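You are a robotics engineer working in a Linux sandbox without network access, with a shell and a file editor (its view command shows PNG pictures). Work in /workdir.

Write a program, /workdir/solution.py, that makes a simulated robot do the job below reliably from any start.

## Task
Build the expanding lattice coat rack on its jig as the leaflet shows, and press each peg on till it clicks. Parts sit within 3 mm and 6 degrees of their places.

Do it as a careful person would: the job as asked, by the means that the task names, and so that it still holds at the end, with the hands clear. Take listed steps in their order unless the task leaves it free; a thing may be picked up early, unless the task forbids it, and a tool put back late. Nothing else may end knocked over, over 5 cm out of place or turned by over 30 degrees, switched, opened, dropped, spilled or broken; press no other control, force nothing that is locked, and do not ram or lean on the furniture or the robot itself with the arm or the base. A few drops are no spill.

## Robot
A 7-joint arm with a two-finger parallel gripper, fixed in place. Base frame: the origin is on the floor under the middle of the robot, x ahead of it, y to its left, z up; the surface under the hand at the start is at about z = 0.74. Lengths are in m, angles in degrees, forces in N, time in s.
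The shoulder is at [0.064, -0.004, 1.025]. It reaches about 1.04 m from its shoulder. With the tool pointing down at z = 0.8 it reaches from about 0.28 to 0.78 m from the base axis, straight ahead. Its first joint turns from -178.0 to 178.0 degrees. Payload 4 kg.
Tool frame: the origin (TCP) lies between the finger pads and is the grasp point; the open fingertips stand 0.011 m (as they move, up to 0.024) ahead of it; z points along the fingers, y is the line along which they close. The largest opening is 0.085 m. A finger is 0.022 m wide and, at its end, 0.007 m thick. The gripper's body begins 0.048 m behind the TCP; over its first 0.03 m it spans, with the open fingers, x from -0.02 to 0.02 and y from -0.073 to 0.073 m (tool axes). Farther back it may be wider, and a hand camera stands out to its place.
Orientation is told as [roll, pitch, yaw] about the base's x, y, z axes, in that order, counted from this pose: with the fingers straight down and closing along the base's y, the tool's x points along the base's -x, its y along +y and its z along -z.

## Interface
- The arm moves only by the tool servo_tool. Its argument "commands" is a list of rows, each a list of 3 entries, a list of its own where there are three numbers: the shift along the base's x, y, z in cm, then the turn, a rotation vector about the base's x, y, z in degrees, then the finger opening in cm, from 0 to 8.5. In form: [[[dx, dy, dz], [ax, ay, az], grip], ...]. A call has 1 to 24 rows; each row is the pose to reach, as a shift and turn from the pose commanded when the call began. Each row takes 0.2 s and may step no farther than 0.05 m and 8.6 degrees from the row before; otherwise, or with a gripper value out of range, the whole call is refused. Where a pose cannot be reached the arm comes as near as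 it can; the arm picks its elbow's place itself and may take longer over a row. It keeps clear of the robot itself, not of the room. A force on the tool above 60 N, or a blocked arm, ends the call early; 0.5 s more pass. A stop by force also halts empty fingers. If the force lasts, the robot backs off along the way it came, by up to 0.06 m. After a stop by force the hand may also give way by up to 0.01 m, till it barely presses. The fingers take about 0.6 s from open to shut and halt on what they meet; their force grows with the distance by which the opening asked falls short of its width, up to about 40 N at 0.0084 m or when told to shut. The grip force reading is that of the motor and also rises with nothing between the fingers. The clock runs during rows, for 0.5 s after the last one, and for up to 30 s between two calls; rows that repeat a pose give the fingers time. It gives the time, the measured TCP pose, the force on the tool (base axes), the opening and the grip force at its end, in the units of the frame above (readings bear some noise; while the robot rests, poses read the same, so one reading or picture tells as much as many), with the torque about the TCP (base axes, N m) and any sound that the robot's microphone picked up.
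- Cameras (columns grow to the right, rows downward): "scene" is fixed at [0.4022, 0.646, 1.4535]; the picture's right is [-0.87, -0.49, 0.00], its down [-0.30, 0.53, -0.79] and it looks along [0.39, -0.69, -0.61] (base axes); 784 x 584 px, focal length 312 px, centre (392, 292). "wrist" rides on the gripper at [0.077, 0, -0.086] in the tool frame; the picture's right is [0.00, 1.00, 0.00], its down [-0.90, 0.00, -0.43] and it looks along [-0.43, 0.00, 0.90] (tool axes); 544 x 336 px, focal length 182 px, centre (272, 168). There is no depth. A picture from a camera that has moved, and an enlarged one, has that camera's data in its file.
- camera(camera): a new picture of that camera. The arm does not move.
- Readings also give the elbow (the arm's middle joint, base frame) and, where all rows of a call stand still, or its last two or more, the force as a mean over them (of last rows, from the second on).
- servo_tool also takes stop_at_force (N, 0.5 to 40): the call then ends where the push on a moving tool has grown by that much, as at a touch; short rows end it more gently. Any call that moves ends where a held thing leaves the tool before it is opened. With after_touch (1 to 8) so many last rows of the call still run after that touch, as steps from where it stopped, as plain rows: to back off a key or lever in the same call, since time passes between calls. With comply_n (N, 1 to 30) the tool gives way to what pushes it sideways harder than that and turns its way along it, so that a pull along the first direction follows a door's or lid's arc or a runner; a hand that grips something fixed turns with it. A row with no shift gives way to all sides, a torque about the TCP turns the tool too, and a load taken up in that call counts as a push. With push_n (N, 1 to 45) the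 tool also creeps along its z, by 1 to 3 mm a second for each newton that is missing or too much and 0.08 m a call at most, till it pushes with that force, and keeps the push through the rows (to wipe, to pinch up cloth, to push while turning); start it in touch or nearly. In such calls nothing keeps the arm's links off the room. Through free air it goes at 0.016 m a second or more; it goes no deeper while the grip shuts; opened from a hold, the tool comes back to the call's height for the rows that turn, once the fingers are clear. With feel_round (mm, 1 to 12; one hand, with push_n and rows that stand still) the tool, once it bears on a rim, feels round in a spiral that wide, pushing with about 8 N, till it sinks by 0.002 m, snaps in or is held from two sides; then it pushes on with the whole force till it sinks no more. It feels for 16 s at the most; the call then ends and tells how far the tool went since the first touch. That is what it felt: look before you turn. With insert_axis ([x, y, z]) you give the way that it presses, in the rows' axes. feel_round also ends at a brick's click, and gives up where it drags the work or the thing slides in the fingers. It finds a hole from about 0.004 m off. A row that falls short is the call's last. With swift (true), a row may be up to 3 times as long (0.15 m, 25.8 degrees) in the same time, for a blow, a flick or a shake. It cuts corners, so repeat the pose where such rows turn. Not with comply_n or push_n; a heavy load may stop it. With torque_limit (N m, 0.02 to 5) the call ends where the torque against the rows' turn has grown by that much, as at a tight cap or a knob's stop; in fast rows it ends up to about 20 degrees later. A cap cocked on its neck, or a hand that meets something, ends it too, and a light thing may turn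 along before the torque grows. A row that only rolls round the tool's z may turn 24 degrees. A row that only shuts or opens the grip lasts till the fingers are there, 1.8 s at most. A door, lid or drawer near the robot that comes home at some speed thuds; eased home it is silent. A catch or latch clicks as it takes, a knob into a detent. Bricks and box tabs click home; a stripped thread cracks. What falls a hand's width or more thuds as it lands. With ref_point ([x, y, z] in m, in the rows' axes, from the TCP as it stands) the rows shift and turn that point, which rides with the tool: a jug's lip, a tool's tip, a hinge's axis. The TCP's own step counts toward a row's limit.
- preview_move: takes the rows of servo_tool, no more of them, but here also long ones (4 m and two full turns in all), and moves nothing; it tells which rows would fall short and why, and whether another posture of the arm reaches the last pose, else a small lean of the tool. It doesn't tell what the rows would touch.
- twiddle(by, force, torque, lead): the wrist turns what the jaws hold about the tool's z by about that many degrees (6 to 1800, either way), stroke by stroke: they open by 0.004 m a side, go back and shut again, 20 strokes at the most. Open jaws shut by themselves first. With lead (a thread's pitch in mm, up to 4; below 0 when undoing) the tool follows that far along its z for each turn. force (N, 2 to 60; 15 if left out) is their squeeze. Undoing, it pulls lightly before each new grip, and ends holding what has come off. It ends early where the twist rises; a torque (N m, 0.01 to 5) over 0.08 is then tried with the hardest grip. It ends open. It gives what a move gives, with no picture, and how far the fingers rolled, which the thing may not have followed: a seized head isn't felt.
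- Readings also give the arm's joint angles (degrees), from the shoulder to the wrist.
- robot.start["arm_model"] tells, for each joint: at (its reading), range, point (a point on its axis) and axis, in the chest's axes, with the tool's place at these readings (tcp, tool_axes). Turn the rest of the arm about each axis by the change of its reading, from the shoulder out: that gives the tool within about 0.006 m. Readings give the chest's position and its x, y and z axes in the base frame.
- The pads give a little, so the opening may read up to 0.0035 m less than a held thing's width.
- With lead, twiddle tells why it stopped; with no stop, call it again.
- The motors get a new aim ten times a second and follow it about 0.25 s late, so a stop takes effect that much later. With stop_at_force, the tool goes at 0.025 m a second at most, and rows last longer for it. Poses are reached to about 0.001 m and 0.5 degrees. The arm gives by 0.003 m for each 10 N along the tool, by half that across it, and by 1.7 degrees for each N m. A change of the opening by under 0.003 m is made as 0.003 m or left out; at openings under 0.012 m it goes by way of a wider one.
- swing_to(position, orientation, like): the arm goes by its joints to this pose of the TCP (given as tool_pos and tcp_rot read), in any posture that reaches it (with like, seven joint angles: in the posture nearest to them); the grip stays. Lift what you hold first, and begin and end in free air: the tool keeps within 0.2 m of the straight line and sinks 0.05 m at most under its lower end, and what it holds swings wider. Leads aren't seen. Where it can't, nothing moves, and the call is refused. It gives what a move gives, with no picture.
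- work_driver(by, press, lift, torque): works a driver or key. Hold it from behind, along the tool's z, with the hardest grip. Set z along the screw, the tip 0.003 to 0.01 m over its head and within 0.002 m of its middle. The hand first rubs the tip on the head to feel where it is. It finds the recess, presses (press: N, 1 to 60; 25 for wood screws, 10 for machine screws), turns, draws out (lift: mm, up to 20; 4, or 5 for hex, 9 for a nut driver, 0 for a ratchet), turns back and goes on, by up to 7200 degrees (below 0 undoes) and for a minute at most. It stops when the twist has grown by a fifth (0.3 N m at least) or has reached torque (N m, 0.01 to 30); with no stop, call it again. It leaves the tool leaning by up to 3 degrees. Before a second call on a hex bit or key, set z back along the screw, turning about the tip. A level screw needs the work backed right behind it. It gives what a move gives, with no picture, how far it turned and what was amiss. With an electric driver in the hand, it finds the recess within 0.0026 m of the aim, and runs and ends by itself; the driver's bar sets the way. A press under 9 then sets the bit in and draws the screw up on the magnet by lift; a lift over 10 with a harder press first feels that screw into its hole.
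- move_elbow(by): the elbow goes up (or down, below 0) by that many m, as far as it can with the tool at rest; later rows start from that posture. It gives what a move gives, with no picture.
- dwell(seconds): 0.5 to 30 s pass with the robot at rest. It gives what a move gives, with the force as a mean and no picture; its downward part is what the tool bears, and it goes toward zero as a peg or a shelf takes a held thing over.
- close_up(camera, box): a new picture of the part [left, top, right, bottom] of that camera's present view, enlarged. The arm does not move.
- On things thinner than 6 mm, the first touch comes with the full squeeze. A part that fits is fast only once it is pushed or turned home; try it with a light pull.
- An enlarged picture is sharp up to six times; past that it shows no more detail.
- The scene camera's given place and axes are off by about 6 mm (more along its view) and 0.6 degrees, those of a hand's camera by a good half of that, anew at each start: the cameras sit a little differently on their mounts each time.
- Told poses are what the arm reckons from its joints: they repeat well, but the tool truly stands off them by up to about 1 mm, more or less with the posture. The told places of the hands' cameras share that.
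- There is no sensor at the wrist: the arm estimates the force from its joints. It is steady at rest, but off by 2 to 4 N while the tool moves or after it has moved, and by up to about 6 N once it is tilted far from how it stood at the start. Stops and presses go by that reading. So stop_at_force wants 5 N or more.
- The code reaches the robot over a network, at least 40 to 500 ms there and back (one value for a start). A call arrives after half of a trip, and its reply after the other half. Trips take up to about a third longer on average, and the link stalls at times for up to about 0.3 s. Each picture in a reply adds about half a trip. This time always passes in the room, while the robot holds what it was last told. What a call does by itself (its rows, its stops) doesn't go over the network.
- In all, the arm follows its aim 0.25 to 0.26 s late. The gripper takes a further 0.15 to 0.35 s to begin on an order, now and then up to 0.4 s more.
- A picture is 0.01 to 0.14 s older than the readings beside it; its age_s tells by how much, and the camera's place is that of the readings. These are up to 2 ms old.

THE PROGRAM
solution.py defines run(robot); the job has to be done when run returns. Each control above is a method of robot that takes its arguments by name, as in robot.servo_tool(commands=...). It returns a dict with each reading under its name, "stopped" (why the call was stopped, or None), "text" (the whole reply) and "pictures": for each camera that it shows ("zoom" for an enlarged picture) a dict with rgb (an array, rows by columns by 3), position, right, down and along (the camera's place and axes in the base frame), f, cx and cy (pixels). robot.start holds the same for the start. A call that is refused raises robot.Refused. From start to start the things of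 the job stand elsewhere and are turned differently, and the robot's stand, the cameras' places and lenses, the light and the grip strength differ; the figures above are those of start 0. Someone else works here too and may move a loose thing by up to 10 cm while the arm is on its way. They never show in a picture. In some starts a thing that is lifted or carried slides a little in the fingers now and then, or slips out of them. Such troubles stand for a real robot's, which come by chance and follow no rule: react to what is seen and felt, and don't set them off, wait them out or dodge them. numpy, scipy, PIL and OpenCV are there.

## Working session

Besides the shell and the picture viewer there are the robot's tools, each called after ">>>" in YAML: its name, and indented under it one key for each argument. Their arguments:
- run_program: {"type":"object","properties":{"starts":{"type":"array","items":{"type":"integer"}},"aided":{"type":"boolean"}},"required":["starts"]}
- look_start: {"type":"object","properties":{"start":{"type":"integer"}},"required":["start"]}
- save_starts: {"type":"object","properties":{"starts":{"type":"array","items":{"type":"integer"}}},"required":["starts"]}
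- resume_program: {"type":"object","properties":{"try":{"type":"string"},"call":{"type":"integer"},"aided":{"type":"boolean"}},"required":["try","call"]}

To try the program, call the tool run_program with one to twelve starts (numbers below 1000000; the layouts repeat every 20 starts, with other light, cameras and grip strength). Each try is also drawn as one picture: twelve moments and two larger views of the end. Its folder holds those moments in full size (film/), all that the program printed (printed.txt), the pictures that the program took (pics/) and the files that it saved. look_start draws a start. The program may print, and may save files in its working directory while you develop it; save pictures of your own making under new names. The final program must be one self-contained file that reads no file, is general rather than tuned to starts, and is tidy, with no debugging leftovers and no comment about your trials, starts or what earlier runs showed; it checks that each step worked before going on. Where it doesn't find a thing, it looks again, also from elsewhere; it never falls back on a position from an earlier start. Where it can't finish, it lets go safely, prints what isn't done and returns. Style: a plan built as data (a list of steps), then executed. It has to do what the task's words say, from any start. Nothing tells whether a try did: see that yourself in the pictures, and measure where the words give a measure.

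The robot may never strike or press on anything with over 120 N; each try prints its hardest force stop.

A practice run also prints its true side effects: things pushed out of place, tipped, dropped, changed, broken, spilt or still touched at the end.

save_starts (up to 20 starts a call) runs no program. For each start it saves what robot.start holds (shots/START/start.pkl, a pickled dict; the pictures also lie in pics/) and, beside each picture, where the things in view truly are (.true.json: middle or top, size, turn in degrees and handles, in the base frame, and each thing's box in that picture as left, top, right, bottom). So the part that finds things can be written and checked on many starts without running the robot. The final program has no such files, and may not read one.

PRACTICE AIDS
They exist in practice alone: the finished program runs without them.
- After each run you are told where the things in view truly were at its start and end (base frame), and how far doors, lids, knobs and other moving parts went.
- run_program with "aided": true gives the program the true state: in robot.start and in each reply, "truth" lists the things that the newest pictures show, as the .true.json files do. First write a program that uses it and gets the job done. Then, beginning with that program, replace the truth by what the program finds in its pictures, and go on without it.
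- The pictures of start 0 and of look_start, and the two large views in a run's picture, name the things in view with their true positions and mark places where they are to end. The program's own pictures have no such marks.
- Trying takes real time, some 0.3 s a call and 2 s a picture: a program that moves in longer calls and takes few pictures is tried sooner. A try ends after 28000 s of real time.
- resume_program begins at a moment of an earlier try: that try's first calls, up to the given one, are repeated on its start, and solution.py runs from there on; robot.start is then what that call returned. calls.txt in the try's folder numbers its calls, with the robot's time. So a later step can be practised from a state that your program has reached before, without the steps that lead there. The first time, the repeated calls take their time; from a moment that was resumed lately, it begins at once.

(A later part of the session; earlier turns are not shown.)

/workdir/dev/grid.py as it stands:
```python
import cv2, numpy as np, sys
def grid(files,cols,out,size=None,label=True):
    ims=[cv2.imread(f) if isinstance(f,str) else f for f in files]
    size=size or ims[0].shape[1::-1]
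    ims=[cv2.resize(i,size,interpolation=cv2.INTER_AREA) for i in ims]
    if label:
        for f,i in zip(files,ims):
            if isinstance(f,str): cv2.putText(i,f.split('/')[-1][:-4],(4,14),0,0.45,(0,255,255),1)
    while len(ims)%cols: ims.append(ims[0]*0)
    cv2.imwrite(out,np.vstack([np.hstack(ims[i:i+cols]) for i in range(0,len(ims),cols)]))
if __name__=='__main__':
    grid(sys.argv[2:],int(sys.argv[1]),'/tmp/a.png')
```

```bash
cd /workdir; cat src/30_vision.py src/40_finding.py
```

```text
# ---------------------------------------------------------------- pictures and edge fitting

def sample(image, pixels, method=cv2.INTER_LINEAR):
    """The image's values at a two-dimensional array of pixel positions."""
    grid = (pixels - 0.5).astype(np.float32)
    return cv2.remap(image, grid[..., 0], grid[..., 1], method, borderMode=cv2.BORDER_REPLICATE)


def edge_field(rgb, blur):
    """For each pixel, the doubled angle of the edge's normal as a vector; long where the edge is clear."""
    tones = np.log(np.maximum(rgb, 0) + 25)
    gx, gy = (cv2.Sobel(tones, -1, k, 1 - k) / 8 for k in (1, 0))
    xx, xy, yy = (cv2.GaussianBlur((a * b).sum(2), (0, 0), blur) for a, b in ((gx, gx), (gx, gy), (gy, gy)))
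    return np.dstack([xx - yy, 2 * xy]) / (xx + yy + 0.04 ** 2)[..., None]


def doubled(normals):
    x, y = normals[..., 0], normals[..., 1]
    return np.stack([x * x - y * y, 2 * x * y], -1)


JIG_TINT = np.array([1.086, 1.0, 0.789])


def materials(rgb):
    """Masks of what each colour could be."""
    tones = np.log(rgb + 6)
    red, yellow = tones[..., 0] - tones[..., 1], tones[..., 1] - tones[..., 2]
    return {"table": red < -0.15,
            "slat": (red > 0.2) & (yellow < 0.45) & (yellow > 0.17),
            "wood": (red > 0) & (red < 0.22) & (yellow > 0.33),
            "peg": (red > 0.07) & (yellow < 0.34) & (tones[..., 1] < 4.75),
            "pin": yellow > 0.58}


def camera_pose(picture):
    axes = np.stack([picture[name] for name in ("right", "down", "along")], 1)
    return frame(picture["position"], Rotation.from_matrix(axes).as_matrix())


class View:
    """A picture of the wrist camera; fix is how the camera truly sits against its told place."""

    def __init__(self, picture, fix, gains, hand, opening):
        self.rgb = cv2.GaussianBlur(np.float32(picture["rgb"] * gains), (0, 0), 0.7)
        self.told, self.hand = camera_pose(picture), hand
        self.f, self.middle = picture["f"], np.array([picture["cx"], picture["cy"]])
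        self.extent = np.array(self.rgb.shape[1::-1])
        self.opening = opening
        self.fields = {}
        self.place(fix)

    def place(self, fix):
        self.pose = self.told @ fix
        self.eye, self.axes = self.pose[:3, 3], self.pose[:3, :3]

    def depth(self, points):
        return np.maximum((points - self.eye) @ self.axes[:, 2], 1e-3)

    def project(self, points):
        across = (points - self.eye) @ self.axes[:, :2]
        return self.middle + self.f * across / self.depth(points)[..., None]

    def at_level(self, pixels, z):
        """Where the pixels' rays meet the level z."""
        rays = (pixels - self.middle) / self.f @ self.axes[:, :2].T + self.axes[:, 2]
        return self.eye + rays * ((z - self.eye[2]) / np.minimum(rays[..., 2:], -0.05))

    def frames(self, points, margin=3):
        pixels = self.project(points)
        return ((pixels > margin) & (pixels < self.extent - margin)).all(-1)

    def sees(self, points):
        """Which points lie in the picture and not behind the hand."""
        local, eye = carry(inverse(self.hand), points), carry(inverse(self.hand), self.eye)
        rays = eye - local
        rays[np.abs(rays) < 1e-9] = 1e-9
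        free = self.frames(points)
        for low, high in hand_boxes(self.opening - 2.5 * MM):
            a, b = (low - local) / rays, (high - local) / rays
            free &= np.maximum(np.minimum(a, b).max(-1), 0) >= np.maximum(a, b).min(-1)
        return free

    def edge_pixels(self, points, tangents):
        """The edge points' pixels, and the edges' normals in the picture."""
        pixels = self.project(points)
        along = unit(self.project(points + 1e-4 * tangents) - pixels)
        return pixels, along[..., ::-1] * [1, -1]

    def seek_edges(self, pixels, normals, reach):
        """The distance along each normal to the nearest clear edge, and that edge's contrast."""
        steps = np.arange(-reach - 1.5, reach + 1.51, 0.5)
        line = pixels[:, None] + steps[:, None] * normals[:, None]
        aside = (normals[:, ::-1] * [1, -1])[:, None]
        profile = sum(sample(self.rgb, line + k * aside, cv2.INTER_CUBIC) for k in (-1, 0, 1)) / 3
        change = profile[:, 3:] - profile[:, :-3]
        slope = span(change)
        contrast = span(change / ((profile[:, 3:] + profile[:, :-3]) / 2 + 25))[:, 1:-1]
        before, here, after = slope[:, :-2], slope[:, 1:-1], slope[:, 2:]
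        places = steps[1:-4] + 0.75
        merit = (np.sqrt(contrast) * np.exp(-0.5 * (places / reach) ** 2)
                 * ((here >= before) & (here > after)))
        best = np.arange(len(pixels)), merit.argmax(1)
        bend = np.minimum(before[best] - 2 * here[best] + after[best], -1e-6)
        offsets = places[best[1]] + 0.25 * np.clip((before[best] - after[best]) / bend, -1, 1)
        return offsets, contrast[best] * (merit[best] > 0)

    def edge_agreement(self, points, tangents, blur):
        """From -1 to 1: how far the picture has edges at these points that run as the tangents do."""
        if blur not in self.fields:
            self.fields[blur] = edge_field(self.rgb, blur * self.f / self.depth(points).mean())
        pixels, normals = self.edge_pixels(points, tangents)
        cell = np.clip(pixels.astype(int), 0, self.extent - 1)
        return (self.fields[blur][cell[..., 1], cell[..., 0]] * doubled(normals)).sum(-1)


Fit = namedtuple("Fit", "pose support")
CLEAR_EDGE = 0.06


def visible_outline(view, shape, pose, others=(), floor=-np.inf, **spacing):
    """The edge points of a shape, and their directions, that a view shows (base frame)."""
    points, tangents = shape.outline(carry(inverse(pose), view.eye), **spacing)
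    points, tangents = carry(pose, points), tangents @ pose[:3, :3].T
    seen = view.sees(points) & (points[:, 2] > floor)
    for other in others:
        back = inverse(other.pose)
        seen &= unhidden(other.shape, carry(back, points), carry(back, view.eye), 70 * MM)
    return points[seen], tangents[seen]


def fit(views, shape, guess, slack, reach=2 * MM, others=(), floor=-np.inf):
    """Draws a shape onto the edges in the views.

    slack tells how far it may stray from the guess along and about its own axes (mm, degrees).
    The support is the share of its visible outline that lies on edges in the end.
    """
    stiffness = 1 / (np.array(slack) * np.repeat([MM, DEG], 3)) ** 2
    pose, support = guess, 0.0
    for distance in np.geomspace(reach, 0.4 * MM, 6):
        rows, offsets, clear, grains = [], [], [], []
        for view in views:
            points, tangents = visible_outline(view, shape, pose, others, floor)
            if len(points) < 6:
                continue
            pixels, normals = view.edge_pixels(points, tangents)
            scale = view.f / view.depth(points).mean()
            offset, contrast = view.seek_edges(pixels, normals, max(2.0, np.ceil(distance * scale)))
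            own = carry(inverse(pose), points)
            moves = [view.project(carry(nudged(pose, step), own)) - pixels for step in 1e-5 * np.eye(6)]
            grain = max(0.8, 0.15 * MM * scale)
            rows.append(np.stack([(move * normals).sum(1) for move in moves], 1) / 1e-5 / grain)
            offsets.append(offset / grain)
            clear.append(contrast > CLEAR_EDGE)
            grains.append(np.full(len(points), max(0.5, 0.4 * distance * scale / grain)))
        if not rows:
            return Fit(guess, 0.0)
        rows, offsets, clear, grains = map(np.concatenate, (rows, offsets, clear, grains))
        strayed = np.r_[pose[:3, 3] - guess[:3, 3], turn_between(guess, pose)].reshape(2, 3)
        strayed = (strayed @ pose[:3, :3]).ravel()
        step = np.zeros(6)
        for _ in range(6):
            weighted = rows.T * clear / (1 + ((offsets - rows @ step) / grains) ** 2)
            step = np.linalg.solve(weighted @ rows + np.diag(stiffness),
                                   weighted @ offsets - stiffness * strayed)
        pose = nudged(pose, step)
        support = np.mean(clear & (np.abs(offsets - rows @ step) < 1.5))
    return Fit(pose, support)


def rate(views, shape, poses, blur, others=(), floor=-np.inf):
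    """A rough measure of how well each of some similar poses of a shape suits the views."""
    total, count = np.zeros(len(poses)), np.full(len(poses), 10.0)
    usual = poses[len(poses) // 2]
    onto = poses @ inverse(usual)
    turned = onto[:, :3, :3].transpose(0, 2, 1)
    for view in views:
        points, tangents = visible_outline(view, shape, usual, others, floor, gap=shape.grain)
        if len(points):
            total += view.edge_agreement(points @ turned + onto[:, None, :3, 3], tangents @ turned, blur).sum(1)
            count += len(points)
    return total / count


def around(pose, pivot, *ranges):
    """A grid of poses about one; each range (limit, step) is in mm or degrees of the pivot's axes."""
    axes = [np.arange(-limit, limit + step / 2, step) for limit, step in (r or (0, 1) for r in ranges)]
    axes += [np.zeros(1)] * (6 - len(axes))
    steps = np.stack(np.meshgrid(*axes, indexing="ij"), -1).reshape(-1, 6)
    moves = np.tile(np.eye(4), (len(steps), 1, 1))
    moves[:, :3, :3] = Rotation.from_rotvec(steps[:, 3:] * DEG).as_matrix()
    moves[:, :3, 3] = steps[:, :3] * MM
    return pivot @ moves @ inverse(pivot) @ pose


class Plan:
    """A view redrawn from straight above, as if all lay at the level z."""

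    def __init__(self, view, z, cell=1 * MM, limit=0.45):
        corners = view.at_level(view.extent * np.array([[0, 0], [0, 1], [1, 0], [1, 1]]), z)[:, :2]
        self.low = np.maximum(corners.min(0), view.eye[:2] - limit)
        high = np.minimum(corners.max(0), view.eye[:2] + limit)
        self.cell, self.z = cell, z
        self.points = self.spot(np.moveaxis(np.indices(((high - self.low) / cell).astype(int)), 0, -1))
        self.rgb = sample(view.rgb, view.project(self.points))
        coarse = view.sees(self.points[::4, ::4]).astype(np.uint8)
        coarse = cv2.erode(coarse, np.ones((3, 3)))
        self.valid = np.kron(coarse, np.ones((4, 4), bool))[:self.rgb.shape[0], :self.rgb.shape[1]] > 0
        self.view = view

    def spot(self, index):
        """The place of a (row, column)."""
        flat = self.low + np.asarray(index) * self.cell
        return np.concatenate([flat, np.full_like(flat[..., :1], self.z)], -1)

    def disc(self, outer, inner=-1.0):
        """A filter that averages over a disc or a ring."""
        half = int(outer / self.cell)
        radius = np.hypot(*np.mgrid[-half:half + 1, -half:half + 1]) * self.cell
        mask = ((radius <= outer) & (radius > inner)).astype(np.float32)
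        return mask / mask.sum()

    def peaks(self, score, least, apart, most=40):
        """The rows and columns of the score's highest local peaks."""
        size = 2 * int(apart / self.cell) + 1
        tops = np.argwhere((score >= cv2.dilate(score, np.ones((size, size)))) & (score > least) & self.valid)
        return tops[np.argsort(-score[tuple(tops.T)])[:most]]

    def covered(self, parts, margin):
        """A mask of the cells that these parts hide from the view."""
        mask = np.zeros(self.valid.shape, np.uint8)
        for part in parts:
            shadow = self.view.at_level(self.view.project(carry(part.pose, part.shape.skin())), self.z)
            cells = np.round((shadow[:, :2] - self.low) / self.cell).astype(np.int32)
            cv2.fillConvexPoly(mask, cv2.convexHull(cells[:, ::-1].copy()), 1)
        return cv2.dilate(mask, (self.disc(margin) > 0).astype(np.uint8)) > 0


# ---------------------------------------------------------------- finding the jig

def find_jig(view, z):
    """The jig's rough pose: seven dark spots in the lattice's pattern. None if they aren't seen."""
    plan = Plan(view, z)
    light = np.log(plan.rgb[..., 1] + 6)
    darker = cv2.filter2D(light, -1, plan.disc(16 * MM, 11 * MM)) - cv2.filter2D(light, -1, plan.disc(7 * MM))
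    spots = plan.spot(plan.peaks(darker, 0.25, 15 * MM, most=120))
    if len(spots) < len(SOCKETS):
        return None
    tree, pattern = cKDTree(spots), np.array(list(SOCKETS.values()))
    best, least = None, 3 * MM
    for a, b in combinations(spots, 2):
        scale = span(b - a) / (4 * STEP)
        if abs(scale - 1) < 0.06:
            yaw = (heading(b - a) % np.pi) - np.pi / 2
            pose = frame((a + b) / 2, spin(yaw * EZ))
            miss = tree.query(carry(pose, pattern * scale))[0].max()
            if miss < least:
                best, least = frame(view.eye + (pose[:3, 3] - view.eye) / scale, pose[:3, :3]), miss
    return best


def calibrate(views, jig, fix):
    """Finds the jig's pose and the camera's true seat together, from the sockets in many views."""
    rim, tangents = SOCKET.outline(None)
    for reach in (5, 3, 2):
        sightings = []
        for view in views:
            view.place(fix)
            for centre in SOCKETS.values():
                points = carry(jig, centre + rim)
                if not view.sees(points).all():
                    continue
                found = fit([view], SOCKET, jig @ frame(centre), (5, 5, 0.01, 0.01, 0.01, 0.01), reach * MM)
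                if found.support > 0.8:
                    pixels, normals = view.edge_pixels(carry(found.pose, rim), tangents @ jig[:3, :3].T)
                    offsets, _ = view.seek_edges(pixels, normals, 2)
                    sightings.append((view, centre + rim, pixels + normals * offsets[:, None], normals))
        if len(sightings) < 2 * len(views):
            return None

        def misses(x, sightings=sightings, jig=jig, fix=fix):
            seat, pose = nudged(fix, x[:6]), nudged(jig, x[6:])
            errors = [seat[:3, 3] / (8 * MM), turn_between(np.eye(4), seat) / DEG]
            for view, points, pixels, normals in sightings:
                view.place(seat)
                errors.append(((view.project(carry(pose, points)) - pixels) * normals).sum(1))
            return np.concatenate(errors)

        solved = least_squares(misses, np.zeros(12), loss="soft_l1", f_scale=0.3, x_scale=1e-3)
        fix, jig = nudged(fix, solved.x[:6]), nudged(jig, solved.x[6:])
    return (jig, fix) if np.median(np.abs(solved.fun)) < 0.5 else None



# ---------------------------------------------------------------- finding the parts

Sighting = namedtuple("Sighting", "part score")


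def stencil(shape, pose, cell):
    """Filters for a shape's edges, its inside and the spots just past its ends, seen from above."""
    half = int((shape.half.max() + 12 * MM) / cell)
    points, tangents = shape.outline(carry(inverse(pose), EZ), 1 * MM)
    cells = np.round(carry(pose, points)[:, :2] / cell).astype(int) + half
    edges = np.zeros((2 * half + 1, 2 * half + 1, 2), np.float32)
    np.add.at(edges, tuple(cells.T), doubled(unit((tangents @ pose[:3, :3].T)[:, :2]) * [1, -1]) / len(points))
    grid = np.moveaxis(np.indices(edges.shape[:2]) - half, 0, -1) * cell
    grid = np.dstack([grid, np.zeros(grid.shape[:2])])
    inside = shape.holds(carry(inverse(pose), grid))
    tip = (shape.half.max() + 8 * MM) * length_of(Part(shape, pose))
    past = (span(grid - tip) < 3.5 * MM) | (span(grid + tip) < 3.5 * MM)
    return edges, inside / inside.sum(), 2 * past / max(past.sum(), 1)


def spot_parts(view, shape, standing, level, known=()):
    """Where a view seems to show parts of a shape that stand or lie on about that level."""
    is_slat = isinstance(shape, Slat)
    if standing:
        height = {PIN: 4.9 * MM, PEG: 49 * MM}[shape]
        poses = [frame(-height * EZ)]
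    else:
        height = 8 * MM
        yaws = np.arange(-90, 90, 2.5) if is_slat else np.arange(0, 360, 10)
        poses = [laid(shape, np.zeros(3), yaw) for yaw in yaws * DEG]
    plan = Plan(view, level + height, cell=1.5 * MM if is_slat else 0.8 * MM)
    fresh = (plan.valid & ~plan.covered(known, 1.5 * MM)).astype(np.float32)
    field = edge_field(plan.rgb, 1.2) * fresh[..., None]
    tint = materials(plan.rgb)[shape.material] * fresh

    def through(image, kernel):
        return cv2.filter2D(image, -1, kernel, borderType=cv2.BORDER_CONSTANT)

    scores = []
    for pose in poses:
        edges, inside, past = stencil(shape, pose, plan.cell)
        agreement = through(field[..., 0], edges[..., 0]) + through(field[..., 1], edges[..., 1])
        share = through(tint, inside)
        if is_slat:
            share -= 0.8 * through(tint + ~plan.valid, past)
        scores.append(np.maximum(agreement, 0) * np.sqrt(np.maximum(share, 0.3 * standing)))
    best, which = np.max(scores, 0), np.argmax(scores, 0)
    return [Sighting(Part(shape, shifted(poses[which[tuple(top)]], plan.spot(top))), best[tuple(top)])
            for top in plan.peaks(best, 0.12, 12 * MM, most=16)]


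def attitudes(part):
    """Lists of the pitches and rolls that a part may have, the likelier lists first."""
    if isinstance(part.shape, Slat):
        return [[(0, 0), (6, 0), (-6, 0), (0, 30), (0, -30)],
                list(product((0, 6, -6, 12, -12, 20, -20, 28, -28), (0, 25, -25, 50, -50, 90)))]
    if upright(part):
        return [[(90, 0)]]
    return [[(0, 0), (-8, 0)], [(pitch, 0) for pitch in range(-60, 70, 12)]]


def pin_down(views, part, depth, others=()):
    """The exact pose of a part that the last view shows about there, give or take depth along its ray."""
    shape, middle = part.shape, middle_of(part)
    yaw = 0.0 if upright(part) else heading(length_of(part))
    ray = unit(views[-1].eye - middle)
    aside = unit(np.cross(ray, compass(yaw)))
    pivot = frame(middle, np.stack([np.cross(aside, ray), aside, ray], 1))
    is_slat = isinstance(shape, Slat)
    turn = None if upright(part) else (1.5, 1.5) if is_slat else (6, 6)
    slack = (3, 3, 3, 10, 5, 2) if is_slat else (3, 3, 3, 5, 5, 0.01)
    best = Fit(part.pose, 0.0)
    for tier in attitudes(part):
        rated = []
        for pitch, roll in tier:
            poses = around(laid(shape, middle, yaw, pitch * DEG, roll * DEG), pivot,
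                           (4.5, 1.5), (3, 1), (depth / MM, 2), None, None, turn)
            scores = rate(views, shape, poses, 0.6 * MM, others)
            rated.append((scores.max(), poses[scores.argmax()]))
        for _, pose in sorted(rated, key=lambda pair: -pair[0])[:4]:
            found = fit(views, shape, pose, slack, others=others)
            found = fit(views, shape, found.pose, slack, 1 * MM, others)
            best = max(best, found, key=lambda one: one.support)
        if best.support > 0.85:
            break
    return best
```

```bash
cd /workdir; cat src/60_grasps.py dev/tail.py dev/build.py dev/off.py dev/lg.py
```

```text
# ---------------------------------------------------------------- grasps and room for the hand

Grasp = namedtuple("Grasp", "pose width held")
CAMERA_AND_WRIST = np.array([[(20, -25, -125), (105, 25, -72)], [(-48, -48, -330), (48, 48, -140)]]) * MM
CORNERS = np.array(list(product((0, 1), repeat=3)))


def hand_body(opening, load=None):
    """Boxes round the whole hand and round what it holds, in the tool's frame."""
    boxes = [hand_boxes(opening), CAMERA_AND_WRIST]
    if load:
        skin = carry(load.pose, load.shape.skin())
        boxes.append([[skin.min(0), skin.max(0)]])
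    return np.concatenate(boxes)


def lowest(pose, boxes):
    return carry(pose, boxes[:, CORNERS, np.arange(3)])[..., 2].min()


def room(pose, boxes, points, floor):
    """The least distance from boxes that ride with a pose to some points and to the floor."""
    bottom = lowest(pose, boxes)
    local = carry(inverse(pose), points[points[:, 2] > bottom - 15 * MM])
    gaps = [span(np.maximum(np.maximum(low - local, local - high), 0)).min(initial=1) for low, high in boxes]
    return min(bottom - floor, *gaps)


def skins(parts):
    return np.vstack([np.empty((0, 3))] + [carry(part.pose, part.shape.skin()) for part in parts])


def low_obstacles(view, part, table):
    """Points on top of the rails, holders and other slats that a view shows round a part."""
    plan = Plan(view, table + RAIL_HEIGHT, cell=1.5 * MM)
    free = plan.valid & ~plan.covered([part], 2.5 * MM)
    masks = {name: cv2.morphologyEx((mask & free).astype(np.uint8), cv2.MORPH_OPEN, np.ones((3, 3)))
             for name, mask in materials(plan.rgb).items()}
    holders = cv2.morphologyEx(masks["wood"], cv2.MORPH_OPEN, np.ones((13, 13)))
    tops = ((masks["wood"], RAIL_HEIGHT), (holders, HOLDER_HEIGHT), (masks["slat"], 2 * RAIL_HEIGHT))
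    return np.vstack([plan.points[mask > 0] + (height - RAIL_HEIGHT) * EZ for mask, height in tops])


def pinch(base, pitch, depth, width):
    """The hand pose that takes the base's origin between its pads, their lowest corner depth under it."""
    lean = abs(np.sin(pitch))
    across = min(2 * PAD_HALF, depth / max(lean, 1e-6))
    touch = np.array([np.sign(pitch) * (across / 2 - PAD_HALF), 0,
                      tip_ahead(width) - (depth - across / 2 * lean) / np.cos(pitch)])
    return base @ hand_pose((0, 0, 0), pitch=pitch) @ frame(-touch)


def yaw_of(hand):
    return heading(np.cross(EZ, hand[:3, 1]))


def slat_grasps(part):
    slat = part.shape
    for flip in (0, np.pi):
        pose = part.pose @ frame(axes=spin(flip * EZ))
        along = pose[:3, 0]
        left = unit(np.cross(EZ, along))
        axes = np.stack([along, left, np.cross(along, left)], 1)
        lean = np.arctan2(pose[:3, 1] @ axes[:, 2], pose[:3, 1] @ left)
        if 2.5 * DEG < abs(lean) < 10 * DEG:
            axes, lean = pose[:3, :3], 0.0
        sin, cos = abs(np.sin(lean)), abs(np.cos(lean))
        wide, thick = slat.WIDTH / 2, slat.THICKNESS / 2
        width = 2 * (wide * cos + thick * sin)
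        depth = min(abs(wide * sin - thick * cos) + 4 * MM, wide * sin + thick * cos - 1.5 * MM)
        offsets = np.arange(0, slat.straight - 3 * MM, 6 * MM)
        for offset, pitch in product(np.r_[offsets, -offsets[1:]], np.arange(0, 41, 5) * DEG):
            hand = pinch(frame(pose[:3, 3] + offset * along, axes), pitch, depth, width)
            cost = abs(offset) / (30 * MM) + pitch / (15 * DEG) + abs(heading(along)) / (180 * DEG)
            yield cost, Grasp(hand, width, Part(slat, inverse(hand) @ pose))


def turned_grasps(part, steep):
    shape, axis = part.shape, length_of(part)
    if upright(part):
        yaws, pitches = np.arange(-90, 91, 15) * DEG, np.arange(0, 31, 5)
        grips = {PIN: [(30, 9)], PEG: [(48.5, 10)]}[shape]
    else:
        yaws = heading(axis) + np.array([0, np.pi])
        pitches = (0, 15, -15, 30, -25, 40) + ((50, 55) if steep else ())
        grips = {PIN: [(25, 4.6), (20, 4.6), (31, 3.6), (3, 6), (3, 3)],
                 PEG: [(48.5, 9), (8, 8), (48.5, 4), (8, 4)]}[shape]
    for yaw, pitch, (rank, (height, depth)) in product(yaws, pitches, enumerate(grips)):
        width = 2 * shape.radius_at(height * MM)
        hand = pinch(frame(carry(part.pose, height * MM * EZ), spin(yaw * EZ)), pitch * DEG, depth * MM, width)
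        forward = unit(np.cross(-hand[:3, 1], axis))
        pose = frame(part.pose[:3, 3], np.stack([forward, np.cross(axis, forward), axis], 1))
        cost = rank + abs(pitch) / 15 + abs(yaw_of(hand)) / (60 * DEG)
        yield cost, Grasp(hand, width, Part(shape, inverse(hand) @ pose))


def grasps(part, steep):
    """The ways to take a part that the arm reaches, the best first; steep allows a strongly leaning hand."""
    ranked = slat_grasps(part) if isinstance(part.shape, Slat) else turned_grasps(part, steep)
    return [grasp for _, grasp in sorted(ranked, key=lambda pair: pair[0]) if workable(grasp.pose)]


def workable(hand):
    """Whether the arm can take this pose and lift the hand from it."""
    return abs(yaw_of(hand)) < 112 * DEG and within_reach(hand) and within_reach(shifted(hand, 75 * MM * EZ))

# ---- dev logging (not part of the final program)
import pickle as _pickle, time as _time
_LOG = []
class _Spy:
    def __init__(self, robot):
        self._r = robot; self.start = robot.start; self.Refused = robot.Refused; self.n = 0; self.truth = robot.start.get('truth'); self.t = 0
    def __getattr__(self, name):
        def call(**kw):
            r = getattr(self._r, name)(**kw); self.n += 1
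            if r.get('truth'): self.truth = r['truth']
            self.last = r
            self.t = r.get('time_s', self.t)
            q = {k: v for k, v in r.items() if k != 'pictures'}
            q['pictures'] = {c: {k: (v if k != 'rgb' else cv2.imencode('.png', np.asarray(v))[1]) for k, v in p.items()} for c, p in r['pictures'].items()}
            _LOG.append((self.n, name, kw, q))
            extra = [l for l in r['text'].split('\n') if any(w in l for w in ('sound', 'heard', 'left the', 'fell short', 'falls short', 'blocked', 'above 60', 'reach'))]
            if extra: dbg('!!', ' | '.join(extra)[:200])
            return r
        return call
_SPY = None
import builtins as _b
_OUT = open('dbg.txt', 'w')
def dbg(*a):
    np.set_printoptions(precision=1, suppress=True, linewidth=200)
    _b.print(f'[{_SPY.n} {_SPY.t:.0f}s]', *[round(float(x), 2) if isinstance(x, (float, np.floating)) else x for x in a], file=_OUT, flush=True)
def print(*a):
    dbg('##', *a); _b.print(f'[{_SPY.n}]', *[str(x)[:150] for x in a])
def show(pose):
    return np.r_[pose[:3, 3] * 1000, Rotation.from_matrix(pose[:3, :3]).as_euler('xyz', degrees=True)]
_SNAP = {}
_SH = {s.name: s for s in (PIN, PEG, LONG, SHORT)}
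def _snap(b):
    a = b.arm
    _SNAP[_SPY.n] = dict(jig=b.jig, table=b.table, loose=[(p.shape.name, p.pose) for p in b.loose], fitted=[PLAN.index(s) for s in b.fitted],
        load=b.load and (b.load.shape.name, b.load.pose), fix=a.fix, gains=a.gains, aim=a.aim, opening=a.opening, lens={k: a.lens[k] for k in ('f', 'cx', 'cy')})
def _restore(b, d):
    a = b.arm
    b.set_jig(d['jig']); b.loose = [Part(_SH[n], p) for n, p in d['loose']]
    b.fitted = {PLAN[k]: Part(PLAN[k].shape, b.goal(PLAN[k])) for k in d['fitted']}
    b.load = d['load'] and Part(_SH[d['load'][0]], d['load'][1])
    a.fix, a.gains, a.aim, a.opening = d['fix'], d['gains'], d['aim'], d['opening']
def _wrap(name):
    old = getattr(Builder, name)
    def new(self, *a, **k):
        _snap(self); return old(self, *a, **k)
    setattr(Builder, name, new)
for _n in ('attempt', 'recover'): _wrap(_n)
if '_STATE' in globals():
    Builder.get_ready = lambda self: _restore(self, _STATE)
_run = run
def run(robot):
    global _SPY
    _SPY = _Spy(robot)
    if '_STATE' in globals():
        _SPY.n = _STATE['n']; _SPY.start = dict(robot.start, pictures={'wrist': dict(_STATE['lens'], rgb=np.zeros((336, 544, 3)))})
        if 'tool_pos' not in _SPY.start: _SPY.start.update(_STATE['reading'])
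    try:
        _run(_SPY)
    finally:
        _pickle.dump((robot.start, _LOG), open('log.pkl', 'wb')); _pickle.dump(_SNAP, open('snap.pkl', 'wb'))
"""build.py final | dev [extra.py ...] | resume RUN CALL [extra.py ...]"""
import glob, sys, re, pickle
src=''.join(open(f).read() for f in sorted(glob.glob('/workdir/src/*.py')))
if sys.argv[1]=='final':
    src=re.sub(r'^ *dbg\(.*\n','',src,flags=re.M).rstrip()+'\n'
else:
    extra=sys.argv[2:]
    if sys.argv[1]=='resume':
        d=glob.glob(f'/workdir/runs/*{sys.argv[2]}*')[-1];n=int(sys.argv[3]);extra=sys.argv[4:]
        snaps=pickle.load(open(d+'/snap.pkl','rb'))
        if n not in snaps: sys.exit(f'snapshots at {list(snaps)}')
        q=[q for k,_,_,q in pickle.load(open(d+'/log.pkl','rb'))[1] if k<=n and 'tool_pos' in q]
        st=dict(snaps[n],n=n,reading={k:q[-1][k] for k in ('tool_pos','tcp_rot','width')} if q else {})
        src+=f'\nimport pickle as _p\n_STATE=_p.loads({pickle.dumps(st)!r})\n'
    src+=''.join(open(f).read() for f in extra)+open('/workdir/dev/tail.py').read()
compile(src,'solution.py','exec')
open('/workdir/solution.py','w').write(src)
import sys, glob; sys.path.insert(0,'/workdir/dev')
import lg
from grid import grid
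import numpy as np
np.set_printoptions(precision=2,suppress=True,linewidth=200)
exec(''.join(open(f).read() for f in sorted(glob.glob('/workdir/src/*.py'))))
def dbg(*a): print(*[round(float(x),2) if isinstance(x,(float,np.floating)) else x for x in a])
def show(pose): return np.r_[pose[:3, 3] * 1000, Rotation.from_matrix(pose[:3, :3]).as_euler('xyz', degrees=True)]
def unshow(v): return frame(np.array(v[:3])*MM, Rotation.from_euler('xyz',v[3:],degrees=True).as_matrix())
def views_of(run,fix):
    start,L=lg.load(run);w=.085;out={};hand=np.eye(4)
    for n,name,kw,q in L:
        w=q.get('width',w)
        if 'tool_pos' in q: hand=frame(q['tool_pos'],Rotation.from_euler('xyz',q['tcp_rot'],degrees=True).as_matrix()@np.diag([-1.,1,-1]))
        if q['pictures']: out[n]=View(lg.pic(q),fix,np.ones(3),hand,w)
    return out
def draw(view,parts,gamma=.8,**kw):
    im=(255*(np.clip(view.rgb[:,:,::-1],0,255)/255.)**gamma).astype('u1').copy()
    for sh,pose in parts:
        P,t=visible_outline(view,sh,pose,**kw)
        for q in view.project(P): cv2.circle(im,tuple(((q-.5)*16).astype(int)),12,(0,255,0),-1,cv2.LINE_AA,4)
    return im

def state(run,n=None):
    import pickle
    S=pickle.load(open(glob.glob(f'/workdir/runs/*{run}*')[-1]+'/snap.pkl','rb'));k=max([k for k in S if n is None or k<=n] or [min(S)]);return S[k]
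import pickle, numpy as np, cv2, sys, glob
sys.path.insert(0,'/workdir/dev')
from grid import grid
def load(run):
    d=glob.glob(f'/workdir/runs/*{run}*')[-1]
    start,L=pickle.load(open(d+'/log.pkl','rb'))
    return start,L
def pic(q):
    p=dict(list(q['pictures'].values())[0]);p['rgb']=cv2.imdecode(p['rgb'],1);return p
def sheet(run,ns,cols=3,size=(544,336),gamma=.8):
    start,L=load(run);ims=[]
    for n,name,kw,q in L:
        if n in ns and q['pictures']:
            im=(255*(pic(q)['rgb'][:,:,::-1]/255.)**gamma).astype('u1').copy();cv2.putText(im,str(n),(4,20),0,.7,(0,255,255),2);ims.append(im)
    grid(ims,cols,'/tmp/a.png',size=size)
def calls(run,a,b):
    start,L=load(run)
    for n,name,kw,q in L:
        if a<=n<=b:
            if 'tool_pos' in q: print(n,name,len(kw.get('commands',[])),{k:v for k,v in kw.items() if k!='commands'},np.round(np.array(kw['commands'][-1][0])*10,1) if 'commands' in kw else '',q['tool_pos'],q['tcp_rot'],q['force'],q['width'],q['gripper_force'],(q['stopped'] or '')[:60],q.get('sound',''))
            else: print(n,name)
if __name__=='__main__':
    if sys.argv[1]=='calls': calls(sys.argv[2],int(sys.argv[3]),int(sys.argv[4]))
    elif sys.argv[1]=='range': sheet(sys.argv[2],range(int(sys.argv[3]),int(sys.argv[4])+1),*([4,(408,252)] if len(sys.argv)>5 else []))
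    else: sheet(sys.argv[2],[int(a) for a in sys.argv[3:]])
```

```bash
cd /workdir; cut -c1-220 runs/012_start3/dbg.txt | head -230
```

```text
[21 40s] jig [650.1 -24.3 755.6  -0.   -0.1  -0. ] fix [ 5.2 -2.6 -1.4 -0.1 -0.1  0.1]
[23 44s]   spotted pin True [595.1 237.5 745.2  -0.5   0.9  -0. ] 0.54 0.97 False
[23 44s]   spotted pin True [735.1 237.7 747.1  -0.   -1.5   0. ] 0.54 0.95 False
[23 44s]   spotted pin True [712.  192.5 742.5  -0.8  -0.6   0. ] 0.47 0.95 False
[23 44s]   spotted pin True [688.2 237.6 747.4  -0.5  -0.7   0. ] 0.38 0.97 False
[23 44s]   spotted pin True [641.8 237.7 748.6  -0.4   0.7  -0. ] 0.38 0.99 False
[23 44s]   spotted pin True [665.1 192.9 743.9  -0.7  -0.   -0. ] 0.36 0.96 False
[23 44s]   spotted pin True [618.2 192.5 743.   -1.1   0.8  -0. ] 0.34 0.97 False
[23 44s]   spotted peg True [734.9 348.8 746.4   0.4  -0.4  -0. ] 0.74 0.94 False
[23 44s]   spotted peg True [665.  304.  745.7  -0.3   0.   -0. ] 0.73 0.96 False
[23 44s]   spotted peg True [711.4 304.  746.5  -0.2  -0.1   0. ] 0.72 0.94 False
[23 44s]   spotted peg True [688.3 348.5 747.    0.4  -0.1  -0. ] 0.69 0.98 False
[23 44s]   spotted peg True [618.7 303.8 746.3  -0.3   0.2  -0. ] 0.67 0.98 False
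[23 44s]   spotted peg True [594.7 349.5 743.3  -0.3   0.2   0. ] 0.65 0.9 False
[23 44s]   spotted peg True [641.9 348.3 747.9   0.6   0.1   0. ] 0.56 0.99 False
[26 54s]   spotted long slat False [ 685.5 -227.9  753.4   12.3    1.6   -1.1] 0.82 0.95 False
[26 54s]   spotted long slat False [ 624.  -300.1  754.7    4.5    0.4   -4.1] 0.72 0.99 False
[26 54s]   spotted short slat False [ 613.8 -413.8  754.2  -15.2    1.1    5.2] 0.64 0.99 False
[26 54s]   spotted short slat False [ 598.1 -356.3  755.9   -1.8   -1.2    1.2] 0.6 0.98 False
[26 54s]   spotted short slat False [ 784.4 -433.4  757.7  -15.7   -7.    -1.2] 0.37 0.98 False
[26 54s]   spotted short slat False [ 751.4 -429.8  763.8  -15.1    2.4   -4.5] 0.32 0.55 False
[26 54s]   spotted short slat False [ 734.2 -380.8  751.6   97.1    5.9  -88.5] 0.25 0.87 False
[26 54s] pin at right
[30 71s]   located pin [665.1 194.  746.4   0.2   0.1   0. ] 0.7 0.94
[30 71s]   grasp [665.1 193.9 790.8 180.    0.    0. ] held [  -0.    -0.1   44.4 -179.8   -0.1    0. ] 18.0
[32 73s]   still [-0.6 -0.4  0.  -0.   0.1 -0. ] 0.84
[35 78s]   gripped 8.1 [-0.1  0.5  0.1  0.3  0.1  0.1]
[40 85s]   in hand [-1.2  0.1 -0.3  0.1 -0.2 -0. ] 0.98 8.1
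[40 85s]   mate [-0.  -0.5] 1.0
[42 88s]   down False [ 1.1 -0.8  3.3  0.  -0.4  0. ] [-2.5, 1.9, 8.3]
[43 91s]   twisted [ 2.1 -0.9  3.4 -0.1 -0.2 -0.1] [-1.0, -1.3, 7.8]
[47 95s]   in hand [ 0.3 -0.1  0.3  0.1 -0.3 -0. ] 0.95 8.1
[47 95s]   mate [ 0.1 -0.5] 1.0
[49 98s]   down False [ 1.  -0.1  3.6  0.2 -0.4  0. ] [-2.2, 1.3, 8.1]
[50 100s]   twisted [ 2.4 -1.1  3.2  0.1 -0.6 -0.1] [-1.0, 0.3, 7.8]
[54 104s]   in hand [ 0.1  0.1 -0.5  0.1 -2.1 -0. ] 0.98 8.1
[54 104s]   mate [-0.1 -0.4] 1.0
[56 107s]   down False [-0.8 -0.4 -1.8 -0.1 -0.  -0.1] [-2.0, 1.5, 1.0]
[59 110s]   in place [ 0.6 -0.6  0.4  0.1  0.8  0. ] 0.88 1.46
[59 110s] pin at far right
[63 116s]   located pin [619.2 193.9 747.3   0.4   0.1   0. ] 0.82 0.94
[63 116s]   grasp [619.3 193.7 791.7 180.    0.    0. ] held [  -0.1   -0.2   44.4 -179.6   -0.1    0. ] 18.0
[65 118s]   still [-0.4  0.  -0.  -0.1  0.2 -0. ] 0.87
[68 123s]   gripped 8.1 [-0.2 -0.3  0.5 -0.2 -0.1  0.1]
[72 129s]   in hand [-0.9  0.7 -2.  -0.6 -0.2  0. ] 0.97 8.1
[72 129s]   mate [ 0.1 -0.2] 1.0
[74 132s]   down False [-0.4  0.2  2.  -0.  -0.1  0.1] [-4.2, 0.6, 7.2]
[75 134s]   twisted [-0.5  0.6 -2.6 -0.  -0.1  0.1] [-2.0, 1.5, 0.4]
[78 138s]   in place [ 0.7  0.1  1.   0.1  0.9 -0. ] 0.81 1.69
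[78 138s] pin at near right
[82 143s]   located pin [711.  193.9 747.2   0.3   0.    0. ] 0.64 0.93
[82 143s]   grasp [711.  193.7 791.6 180.    0.    0. ] held [  -0.    -0.1   44.4 -179.7   -0.     0. ] 18.0
[84 145s]   still [ 0.1 -0.2 -0.  -0.1  0.2 -0. ] 0.84
[87 150s]   gripped 8.1 [ 0.3  0.3 -0.3  0.1 -0.1 -0.3]
[92 157s]   in hand [-0.5  0.4 -1.1 -0.2 -0.2  0. ] 0.97 8.1
[92 157s]   mate [-0.  -0.1] 0.95
[94 160s]   down False [-0.1 -0.3 -0.6 -0.1  0.1  0. ] [-0.7, -0.2, 1.5]
[97 163s]   in place [ 0.8 -0.6  1.4 -0.   1.   0. ] 0.92 2.19
[97 163s] pin at middle
[101 168s]   located pin [642.1 237.8 746.9   0.3   0.1   0. ] 0.81 0.94
[101 168s]   grasp [642.1 237.7 791.3 180.    0.    0. ] held [  -0.    -0.1   44.4 -179.7   -0.1    0. ] 18.0
[103 170s]   still [-0.3 -0.2  0.  -0.1  0.1 -0. ] 0.86
[106 175s]   gripped 8.1 [-0.3  0.4 -0.1  0.2  0.  -0.1]
[111 182s]   in hand [-0.9  0.2 -0.9 -0.1 -0.5  0. ] 0.94 8.1
[111 182s]   mate [-0.1  0.2] 0.95
[113 185s]   down False [-0.8  0.2 -1.2 -0.  -0.   0. ] [-0.5, -0.2, 0.3]
[116 188s]   in place [0.7 0.3 1.1 0.1 0.6 0. ] 0.9 1.64
[116 188s] pin at far left
[120 193s]   located pin [688.  237.8 747.9   0.3   0.1   0. ] 0.75 0.88
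[120 193s]   grasp [688.1 237.6 792.3 180.    0.    0. ] held [  -0.    -0.2   44.4 -179.7   -0.1    0. ] 18.0
[122 195s]   still [ 0.1 -0.3 -0.1 -0.1  0.2 -0. ] 0.84
[125 200s]   gripped 8.1 [ 0.1  0.2 -0.2  0.2 -0.1  0. ]
[129 205s]   in hand [-0.9  0.6 -2.1 -0.2 -0.2  0. ] 0.95 8.1
[129 205s]   mate [0.1 0.3] 1.0
[131 208s]   down False [ 1.1  0.1  3.   0.1 -0.4  0.1] [-1.0, 0.6, 6.7]
[132 210s]   twisted [ 2.2 -0.2  3.2  0.  -0.4 -0.1] [0.2, 0.8, 5.7]
[136 214s]   in hand [ 0.   0.1  0.4  0.3 -0.  -0. ] 0.94 8.1
[136 214s]   mate [-0.   0.2] 0.95
[138 217s]   down False [-0.4  0.1  2.7 -0.1  0.  -0.1] [-2.6, 0.3, 6.5]
[139 220s]   twisted [-0.2 -0.3 -1.7 -0.   0.1  0. ] [-1.1, 0.5, 0.5]
[142 223s]   in place [ 0.3 -0.1  0.2  0.1  0.8  0. ] 0.91 0.91
[142 223s] pin at near left
[146 228s]   located pin [596.2 237.6 747.7   0.4   0.2   0. ] 0.81 0.93
[146 228s]   grasp [596.3 237.4 792.  180.    0.    0. ] held [  -0.1   -0.2   44.4 -179.6   -0.2    0. ] 18.0
[148 231s]   still [ 0.   0.1 -0.  -0.2  0.1 -0. ] 0.78
[151 235s]   gripped 8.1 [-0.5  0.1  0.  -0.1 -0.2 -0.1]
[155 240s]   in hand [-1.1  0.1 -1.8 -0.5 -0.3  0. ] 0.97 8.1
[155 240s]   mate [-0.1 -0.2] 1.0
[157 244s]   down False [-0.5 -0.1  2.4 -0.2  0.3  0. ] [-3.3, 0.2, 8.5]
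[158 246s]   twisted [-0.4  0.2 -1.5 -0.   0.2  0. ] [-0.9, 0.2, -0.1]
[161 249s]   in place [0.9 0.2 0.6 0.1 0.6 0. ] 0.85 1.49
[161 249s] pin at left
[165 254s]   located pin [734.1 237.9 747.6   0.3   0.1   0. ] 0.76 0.94
[165 254s]   grasp [732.8 237.7 792.9 180.   -5.    0. ] held [  -2.7   -0.2   45.2 -179.7   -5.1    0. ] 18.0
[167 256s]   still [-0.1 -0.3 -0.  -0.1  0.1 -0. ] 0.85
[170 261s]   gripped 8.1 [-0.4 -0.6 -0.4  0.   0.2 -0. ]
[175 267s]   in hand [-1.   1.  -1.6 -0.5 -0.3  0. ] 0.93 8.1
[175 267s]   mate [-0.2  0.3] 1.0
[177 270s]   down False [-0.3 -0.3  2.3 -0.3  0.   0. ] [-2.8, 0.2, 6.4]
[178 272s]   twisted [-0.4 -0.3 -2.4 -0.2 -0.1 -0.1] [-1.3, 1.9, 0.6]
[181 276s]   in place [ 0.3 -0.1  0.   0.1  0.7  0. ] 0.9 0.78
[181 276s] long slat at near left - middle - far right
[185 281s]   located long slat [ 684.9 -229.8  754.9   -0.7    0.    -1.7] 0.8 0.97
[185 281s]   grasp [ 684.9 -229.8  774.5  180.     0.    -1.7] held [  0.    0.   19.5 179.3   0.   -0. ] 32.12
[187 286s]   still [0.1 0.2 0.1 0.  0.  0. ] 0.94
[190 290s]   gripped 21.8 [-0.3 -0.1 -0.1 -0.2 -0.1 -0.3]
[195 297s]   in hand [-0.1  0.1  0.3 -2.4  0.3  0.1] 0.97 21.8
[197 301s]   down False [-0.2  0.   0.4  0.1  0.1  0.1] [-2.1, 0.2, 4.7]
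[200 304s]   in place [-0.8  0.4  0.1 -0.1  0.1  0.1] 0.95 1.03
[200 304s] short slat at left - far left
[205 310s]   located short slat [ 598.3 -356.7  755.5   -1.     0.1    1.3] 0.73 0.98
[205 310s]   grasp [ 598.4 -356.7  774.9  180.     0.1    1.3] held [  0.    0.   19.5 179.    0.    0. ] 32.17
[207 314s]   still [0.2 0.1 0.  0.  0.  0. ] 0.98
[210 318s]   gripped 21.8 [-0.8 -0.1 -0.4  0.   0.1  0.4]
[214 326s]   in hand [-0.2  0.7 -0.5  0.2  0.3 -0.3] 0.97 21.8
[216 330s]   down False [ 0.3  0.4 -0.4 -0.2  0.2 -0.4] [-0.5, 0.9, 3.0]
[219 333s]   in place [-0.1 -0.2 -0.2  0.4  0.1  0. ] 0.93 0.44
[219 333s] short slat at near right - right
[223 339s] ## short slat at near right - right: the short slat isn't where it was.
[225 342s]   spotted short slat False [ 797.4 -278.5  744.3  -38.9    0.3  -90.3] 0.25 0.64 False
[225 342s]   spotted short slat False [ 799.7 -354.8  748.2  107.3    1.   -89.9] 0.19 0.94 False
[225 342s] short slat at near right - right
[229 353s]   located short slat [ 614.3 -413.   754.9   -1.4    0.1    5.4] 0.72 0.97
[229 353s]   grasp [ 614.4 -412.9  774.3  180.     0.1    5.4] held [  0.    0.   19.4 178.6   0.    0. ] 32.23
[231 357s]   still [-0.2  0.1  0.1  0.   0.1  0. ] 0.93
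[234 362s]   gripped 21.8 [ 0.2 -0.1  0.  -0.1 -0.2  0.1]
[238 367s]   in hand [-0.4  0.2 -0.2  1.7  0.3 -0. ] 0.92 21.8
[240 372s]   down False [ 1.1  0.2 -0.6 -0.1 -0.1 -0.3] [-0.1, 0.6, 1.9]
[243 375s]   in place [ 0.5  0.4 -0.6  0.2  0.5 -0.3] 0.97 1.33
[243 375s] long slat at near right - middle - far left
[247 381s]   located long slat [ 624.1 -300.8  755.5   -1.1    0.1   -4.1] 0.74 0.98
[247 381s]   grasp [ 624.1 -300.8  775.   180.     0.1   -4.1] held [ -0.   -0.   19.5 178.9   0.    0. ] 32.18
[249 385s]   still [0.1 0.1 0.  0.  0.  0. ] 0.98
[252 390s]   gripped 21.8 [ 0.1  0.2 -0.  -0.1  0.1  0.2]
[256 396s]   in hand [ 0.6 -0.1 -0.3 -0.9  0.1 -0.1] 0.96 21.8
[258 400s]   down False [-0.1 -0.2 -0.  -0.4 -0.2 -0.4] [-1.3, 0.5, 3.4]
[261 403s]   in place [ 0.1 -0.3  0.  -0.3  0.1 -0.5] 0.95 1.33
[261 403s] short slat at near left - left
[266 410s]   located short slat [ 783.2 -432.8  754.8   -0.3   -0.1   -3.5] 0.77 0.99
[266 410s]   grasp [ 779.1 -432.6  776.9  180.   -30.1   -3.5] held [ -7.4   0.   21.1 179.7 -30.    0. ] 32.05
[268 414s]   still [-0.   0.   0.1  0.   0.  -0. ] 1.0
[271 418s]   gripped 21.8 [-0.3  0.2 -0.2 -0.1  0.2  0.2]
[276 428s]   in hand [ 0.8 -0.2  0.4 -1.9  0.2 -0.1] 0.97 21.8
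[278 432s]   down False [ 0.  -0.5 -0.   0.1  0.  -0.5] [-0.6, 1.6, 4.8]
[281 435s]   in place [-0.3 -0.3 -0.4 -0.4  0.3 -0.4] 0.94 1.2
[281 435s] short slat at right - far right
[285 440s]   located short slat [ 817.8 -328.1  751.9    5.7   -2.2   -1.4] 0.41 0.49
[285 440s]   located short slat [ 802.2 -386.3  722.9   97.2   29.   -86.6] 0.21 0.53
[285 440s] ## short slat at right - far right: the short slat isn't where it was.
[287 457s]   spotted short slat False [ 845.7 -329.1  750.9    3.4   -3.9   -1.8] 0.4 1.0 False
[287 457s] short slat at right - far right
[291 465s]   located short slat [ 842.1 -329.3  751.4   -0.8    5.6   -0.3] 0.79 0.99
[291 465s]   grasp [ 838.6 -329.3  773.4  180.   -29.4   -0.3] held [ -7.8   0.   20.9 179.2 -35.    0. ] 32.14
[293 468s]   still [-0.3  0.1  0.   0.   0.  -0. ] 1.0
[296 473s]   gripped 21.8 [-0.2 -0.2 -0.6 -0.2  0.4 -0.1]
[301 481s]   in hand [ 0.2  0.4  0.2  0.1 -0.5  0. ] 0.89 21.8
[303 485s]   down False [ 0.4 -0.4 -0.3 -0.  -0.3 -0. ] [1.1, 1.3, 2.8]
[306 488s]   in place [ 0.1 -0.5 -0.3 -0.7  0.2 -0.1] 0.93 0.9
[306 488s] peg at right
[310 494s]   located peg [665.2 304.4 748.8   0.5  -0.   -0. ] 0.88 0.92
[310 494s]   grasp [665.2 304.  810.5 180.    0.    0. ] held [   0.    -0.4   61.6 -179.5    0.     0. ] 33.0
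[312 496s]   still [-0.7 -0.4 -0.  -0.3  0.1 -0. ] 0.87
[315 501s]   gripped 22.9 [ 0.2 -0.1 -0.6 -0.1  0.   0.2]
[319 508s]   in hand [ 0.  -0.8  0.4 -1.9 -1.   0. ] 0.89 22.9
[319 508s]   mate [ 0.5 -0.3] 0.82
[321 513s]   down False [ 2.7 -0.5  6.4 -0.1 -0.5 -0.3] [-2.3, 1.4, 11.6]
[322 515s] !! heard: snap
[322 515s]   press 20 [ 3.6 -0.6  1.6] [-3.0, 1.3, 19.4] 
gripper_force: 30.0
joint angles: [-13.6, 52.7, 5.0, 62.1, -5.3, 66.1, 18.3]
elbow: [0.3837, -0.084, 1.2791]
joints allow a turn about the tool's z of: [220.0, -180.0]
chest position: [-0.0004, 0.0001, 1.0247]
chest axes: [[1.0, 0.0, 0.0004], [0.0, 1.0, -0.0001], [-0.0004, 0.0001, 1.0]]
heard: snap
[323 518s]   press 35 [  4.1  -1.3 -27.4] [-2.8, 0.3, 20.6] idth: 0.0226
gripper_force: 29.0
joint angles: [-13.6, 54.7, 4.8, 63.5, -5.5, 62.5, 18.5]
elbow: [0.3928, -0.0861, 1.267]
joints allow a turn about the tool's z of: [220.0, -180.0]
chest position: [-0.0004, 0.0001, 1.0247]
chest axes: [[1.0, 0.0, 0.0004], [0.0, 1.0, -0.0001], [-0.0004, 0.0001, 1.0]]
[324 520s]   press 45 [  4.7  -1.5 -38.7] [-11.9, 2.4, 45.2] width: 0.02
gripper_force: 29.8
joint angles: [-13.8, 55.7, 4.6, 63.7, -5.5, 61.3, 18.7]
elbow: [0.3969, -0.0881, 1.2609]
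joints allow a turn about the tool's z of: [220.0, -190.0]
chest position: [-0.0013, 0.0001, 1.0248]
chest axes: [[1.0, 0.0, 0.0012], [0.0, 1.0, -0.0003], [-0.0012, 0.0003, 1.0]]
[325 522s]   press 45 [  5.   -1.5 -38.7] [-11.4, 2.3, 45.1] width: 0.02
gripper_force: 30.2
joint angles: [-13.8, 55.7, 4.6, 63.7, -5.5, 61.2, 18.7]
elbow: [0.3969, -0.0881, 1.2609]
joints allow a turn about the tool's z of: [220.0, -190.0]
chest position: [-0.0013, 0.0001, 1.0248]
chest axes: [[1.0, 0.0, 0.0012], [0.0, 1.0, -0.0003], [-0.0012, 0.0003, 1.0]]
[325 522s] ## peg at right: the peg doesn't click.
[329 530s]   in hand [ 1.4 -0.3  0.5  0.1 -0.3 -0. ] 0.64 20.0
[329 530s]   put down [ 449.6  -24.4  801.9 -178.8    1.3  -90.2] [450.1 -24.3 740.6   0.    0.  -90. ]
[333 537s] peg at right
[337 543s]   located peg [445.9 -17.3 768.6   3.2  -1.1  -0. ] 0.62 0.69
[337 543s]   grasp [445.  -20.  830.2 180.    0.    0. ] held [   1.    -2.7   61.6 -176.8    1.1    0. ] 33.0
[339 546s]   still [-0.1  0.3 -0.1  0.4  0.   0. ] 0.42
[339 546s] ## peg at right: the peg has moved.
[339 546s] peg at right
[343 550s]   located peg [448.2 -14.3 769.    6.5  -3.8  -0.2] 0.84 0.87
[343 550s]   grasp [445.  -19.8 830.2 180.    0.   30. ] held [   5.5   -3.2   61.2 -176.3    6.6    0. ] 33.0
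[345 553s]   still [ 0.  -0.6 -0.  -0.2 -0.2  0. ] 0.78
[348 558s]   gripped 22.9 [-0.5  0.1 -0.   0.1  0.3  0.1]
[351 562s]   in hand [-6.  -0.1  0.1 -0.6  6.  -0.6] 0.92 22.9
[353 565s]   in hand [ 0.1 -0.2  0.1 -0.  -0.1  0. ] 0.87 22.9
[353 565s]   mate [ 0.5 -0. ] 0.37
[355 569s]   down False [ 1.  -0.3  2.2 -0.1  0.  -0. ] [-0.8, 0.8, 5.6]
[356 572s]   press 20 [ 3.7 -0.3  1.5] [-2.5, 1.5, 19.5] dth: 0.0229
gripper_force: 29.8
joint angles: [-7.1, 51.5, 14.1, 65.7, -9.1, 62.7, 20.0]
elbow: [0.3871, -0.0459, 1.2858]
joints allow a turn about the tool's z of: [220.0, -190.0]
chest position: [-0.0006, 0.0001, 1.0248]
chest axes: [[1.0, 0.0, 0.0004], [0.0, 1.0, -0.0001], [-0.0004, 0.0001, 1.0]]
[357 574s]   press 35 [  4.9  -0.3 -21.1] [-1.0, 1.6, 24.4] width: 0.0229
gripper_force: 28.4
joint angles: [-7.2, 53.1, 13.7, 66.8, -9.3, 59.8, 20.1]
elbow: [0.394, -0.048, 1.2761]
joints allow a turn about the tool's z of: [220.0, -190.0]
chest position: [-0.0007, 0.0001, 1.0248]
chest axes: [[1.0, 0.0, 0.0005], [0.0, 1.0, -0.0002], [-0.0005, 0.0002, 1.0]]
[358 576s]   press 45 [  6.3  -0.8 -38.1] [-9.2, 3.0, 43.6] 
width: 0.02
gripper_force: 29.6
```

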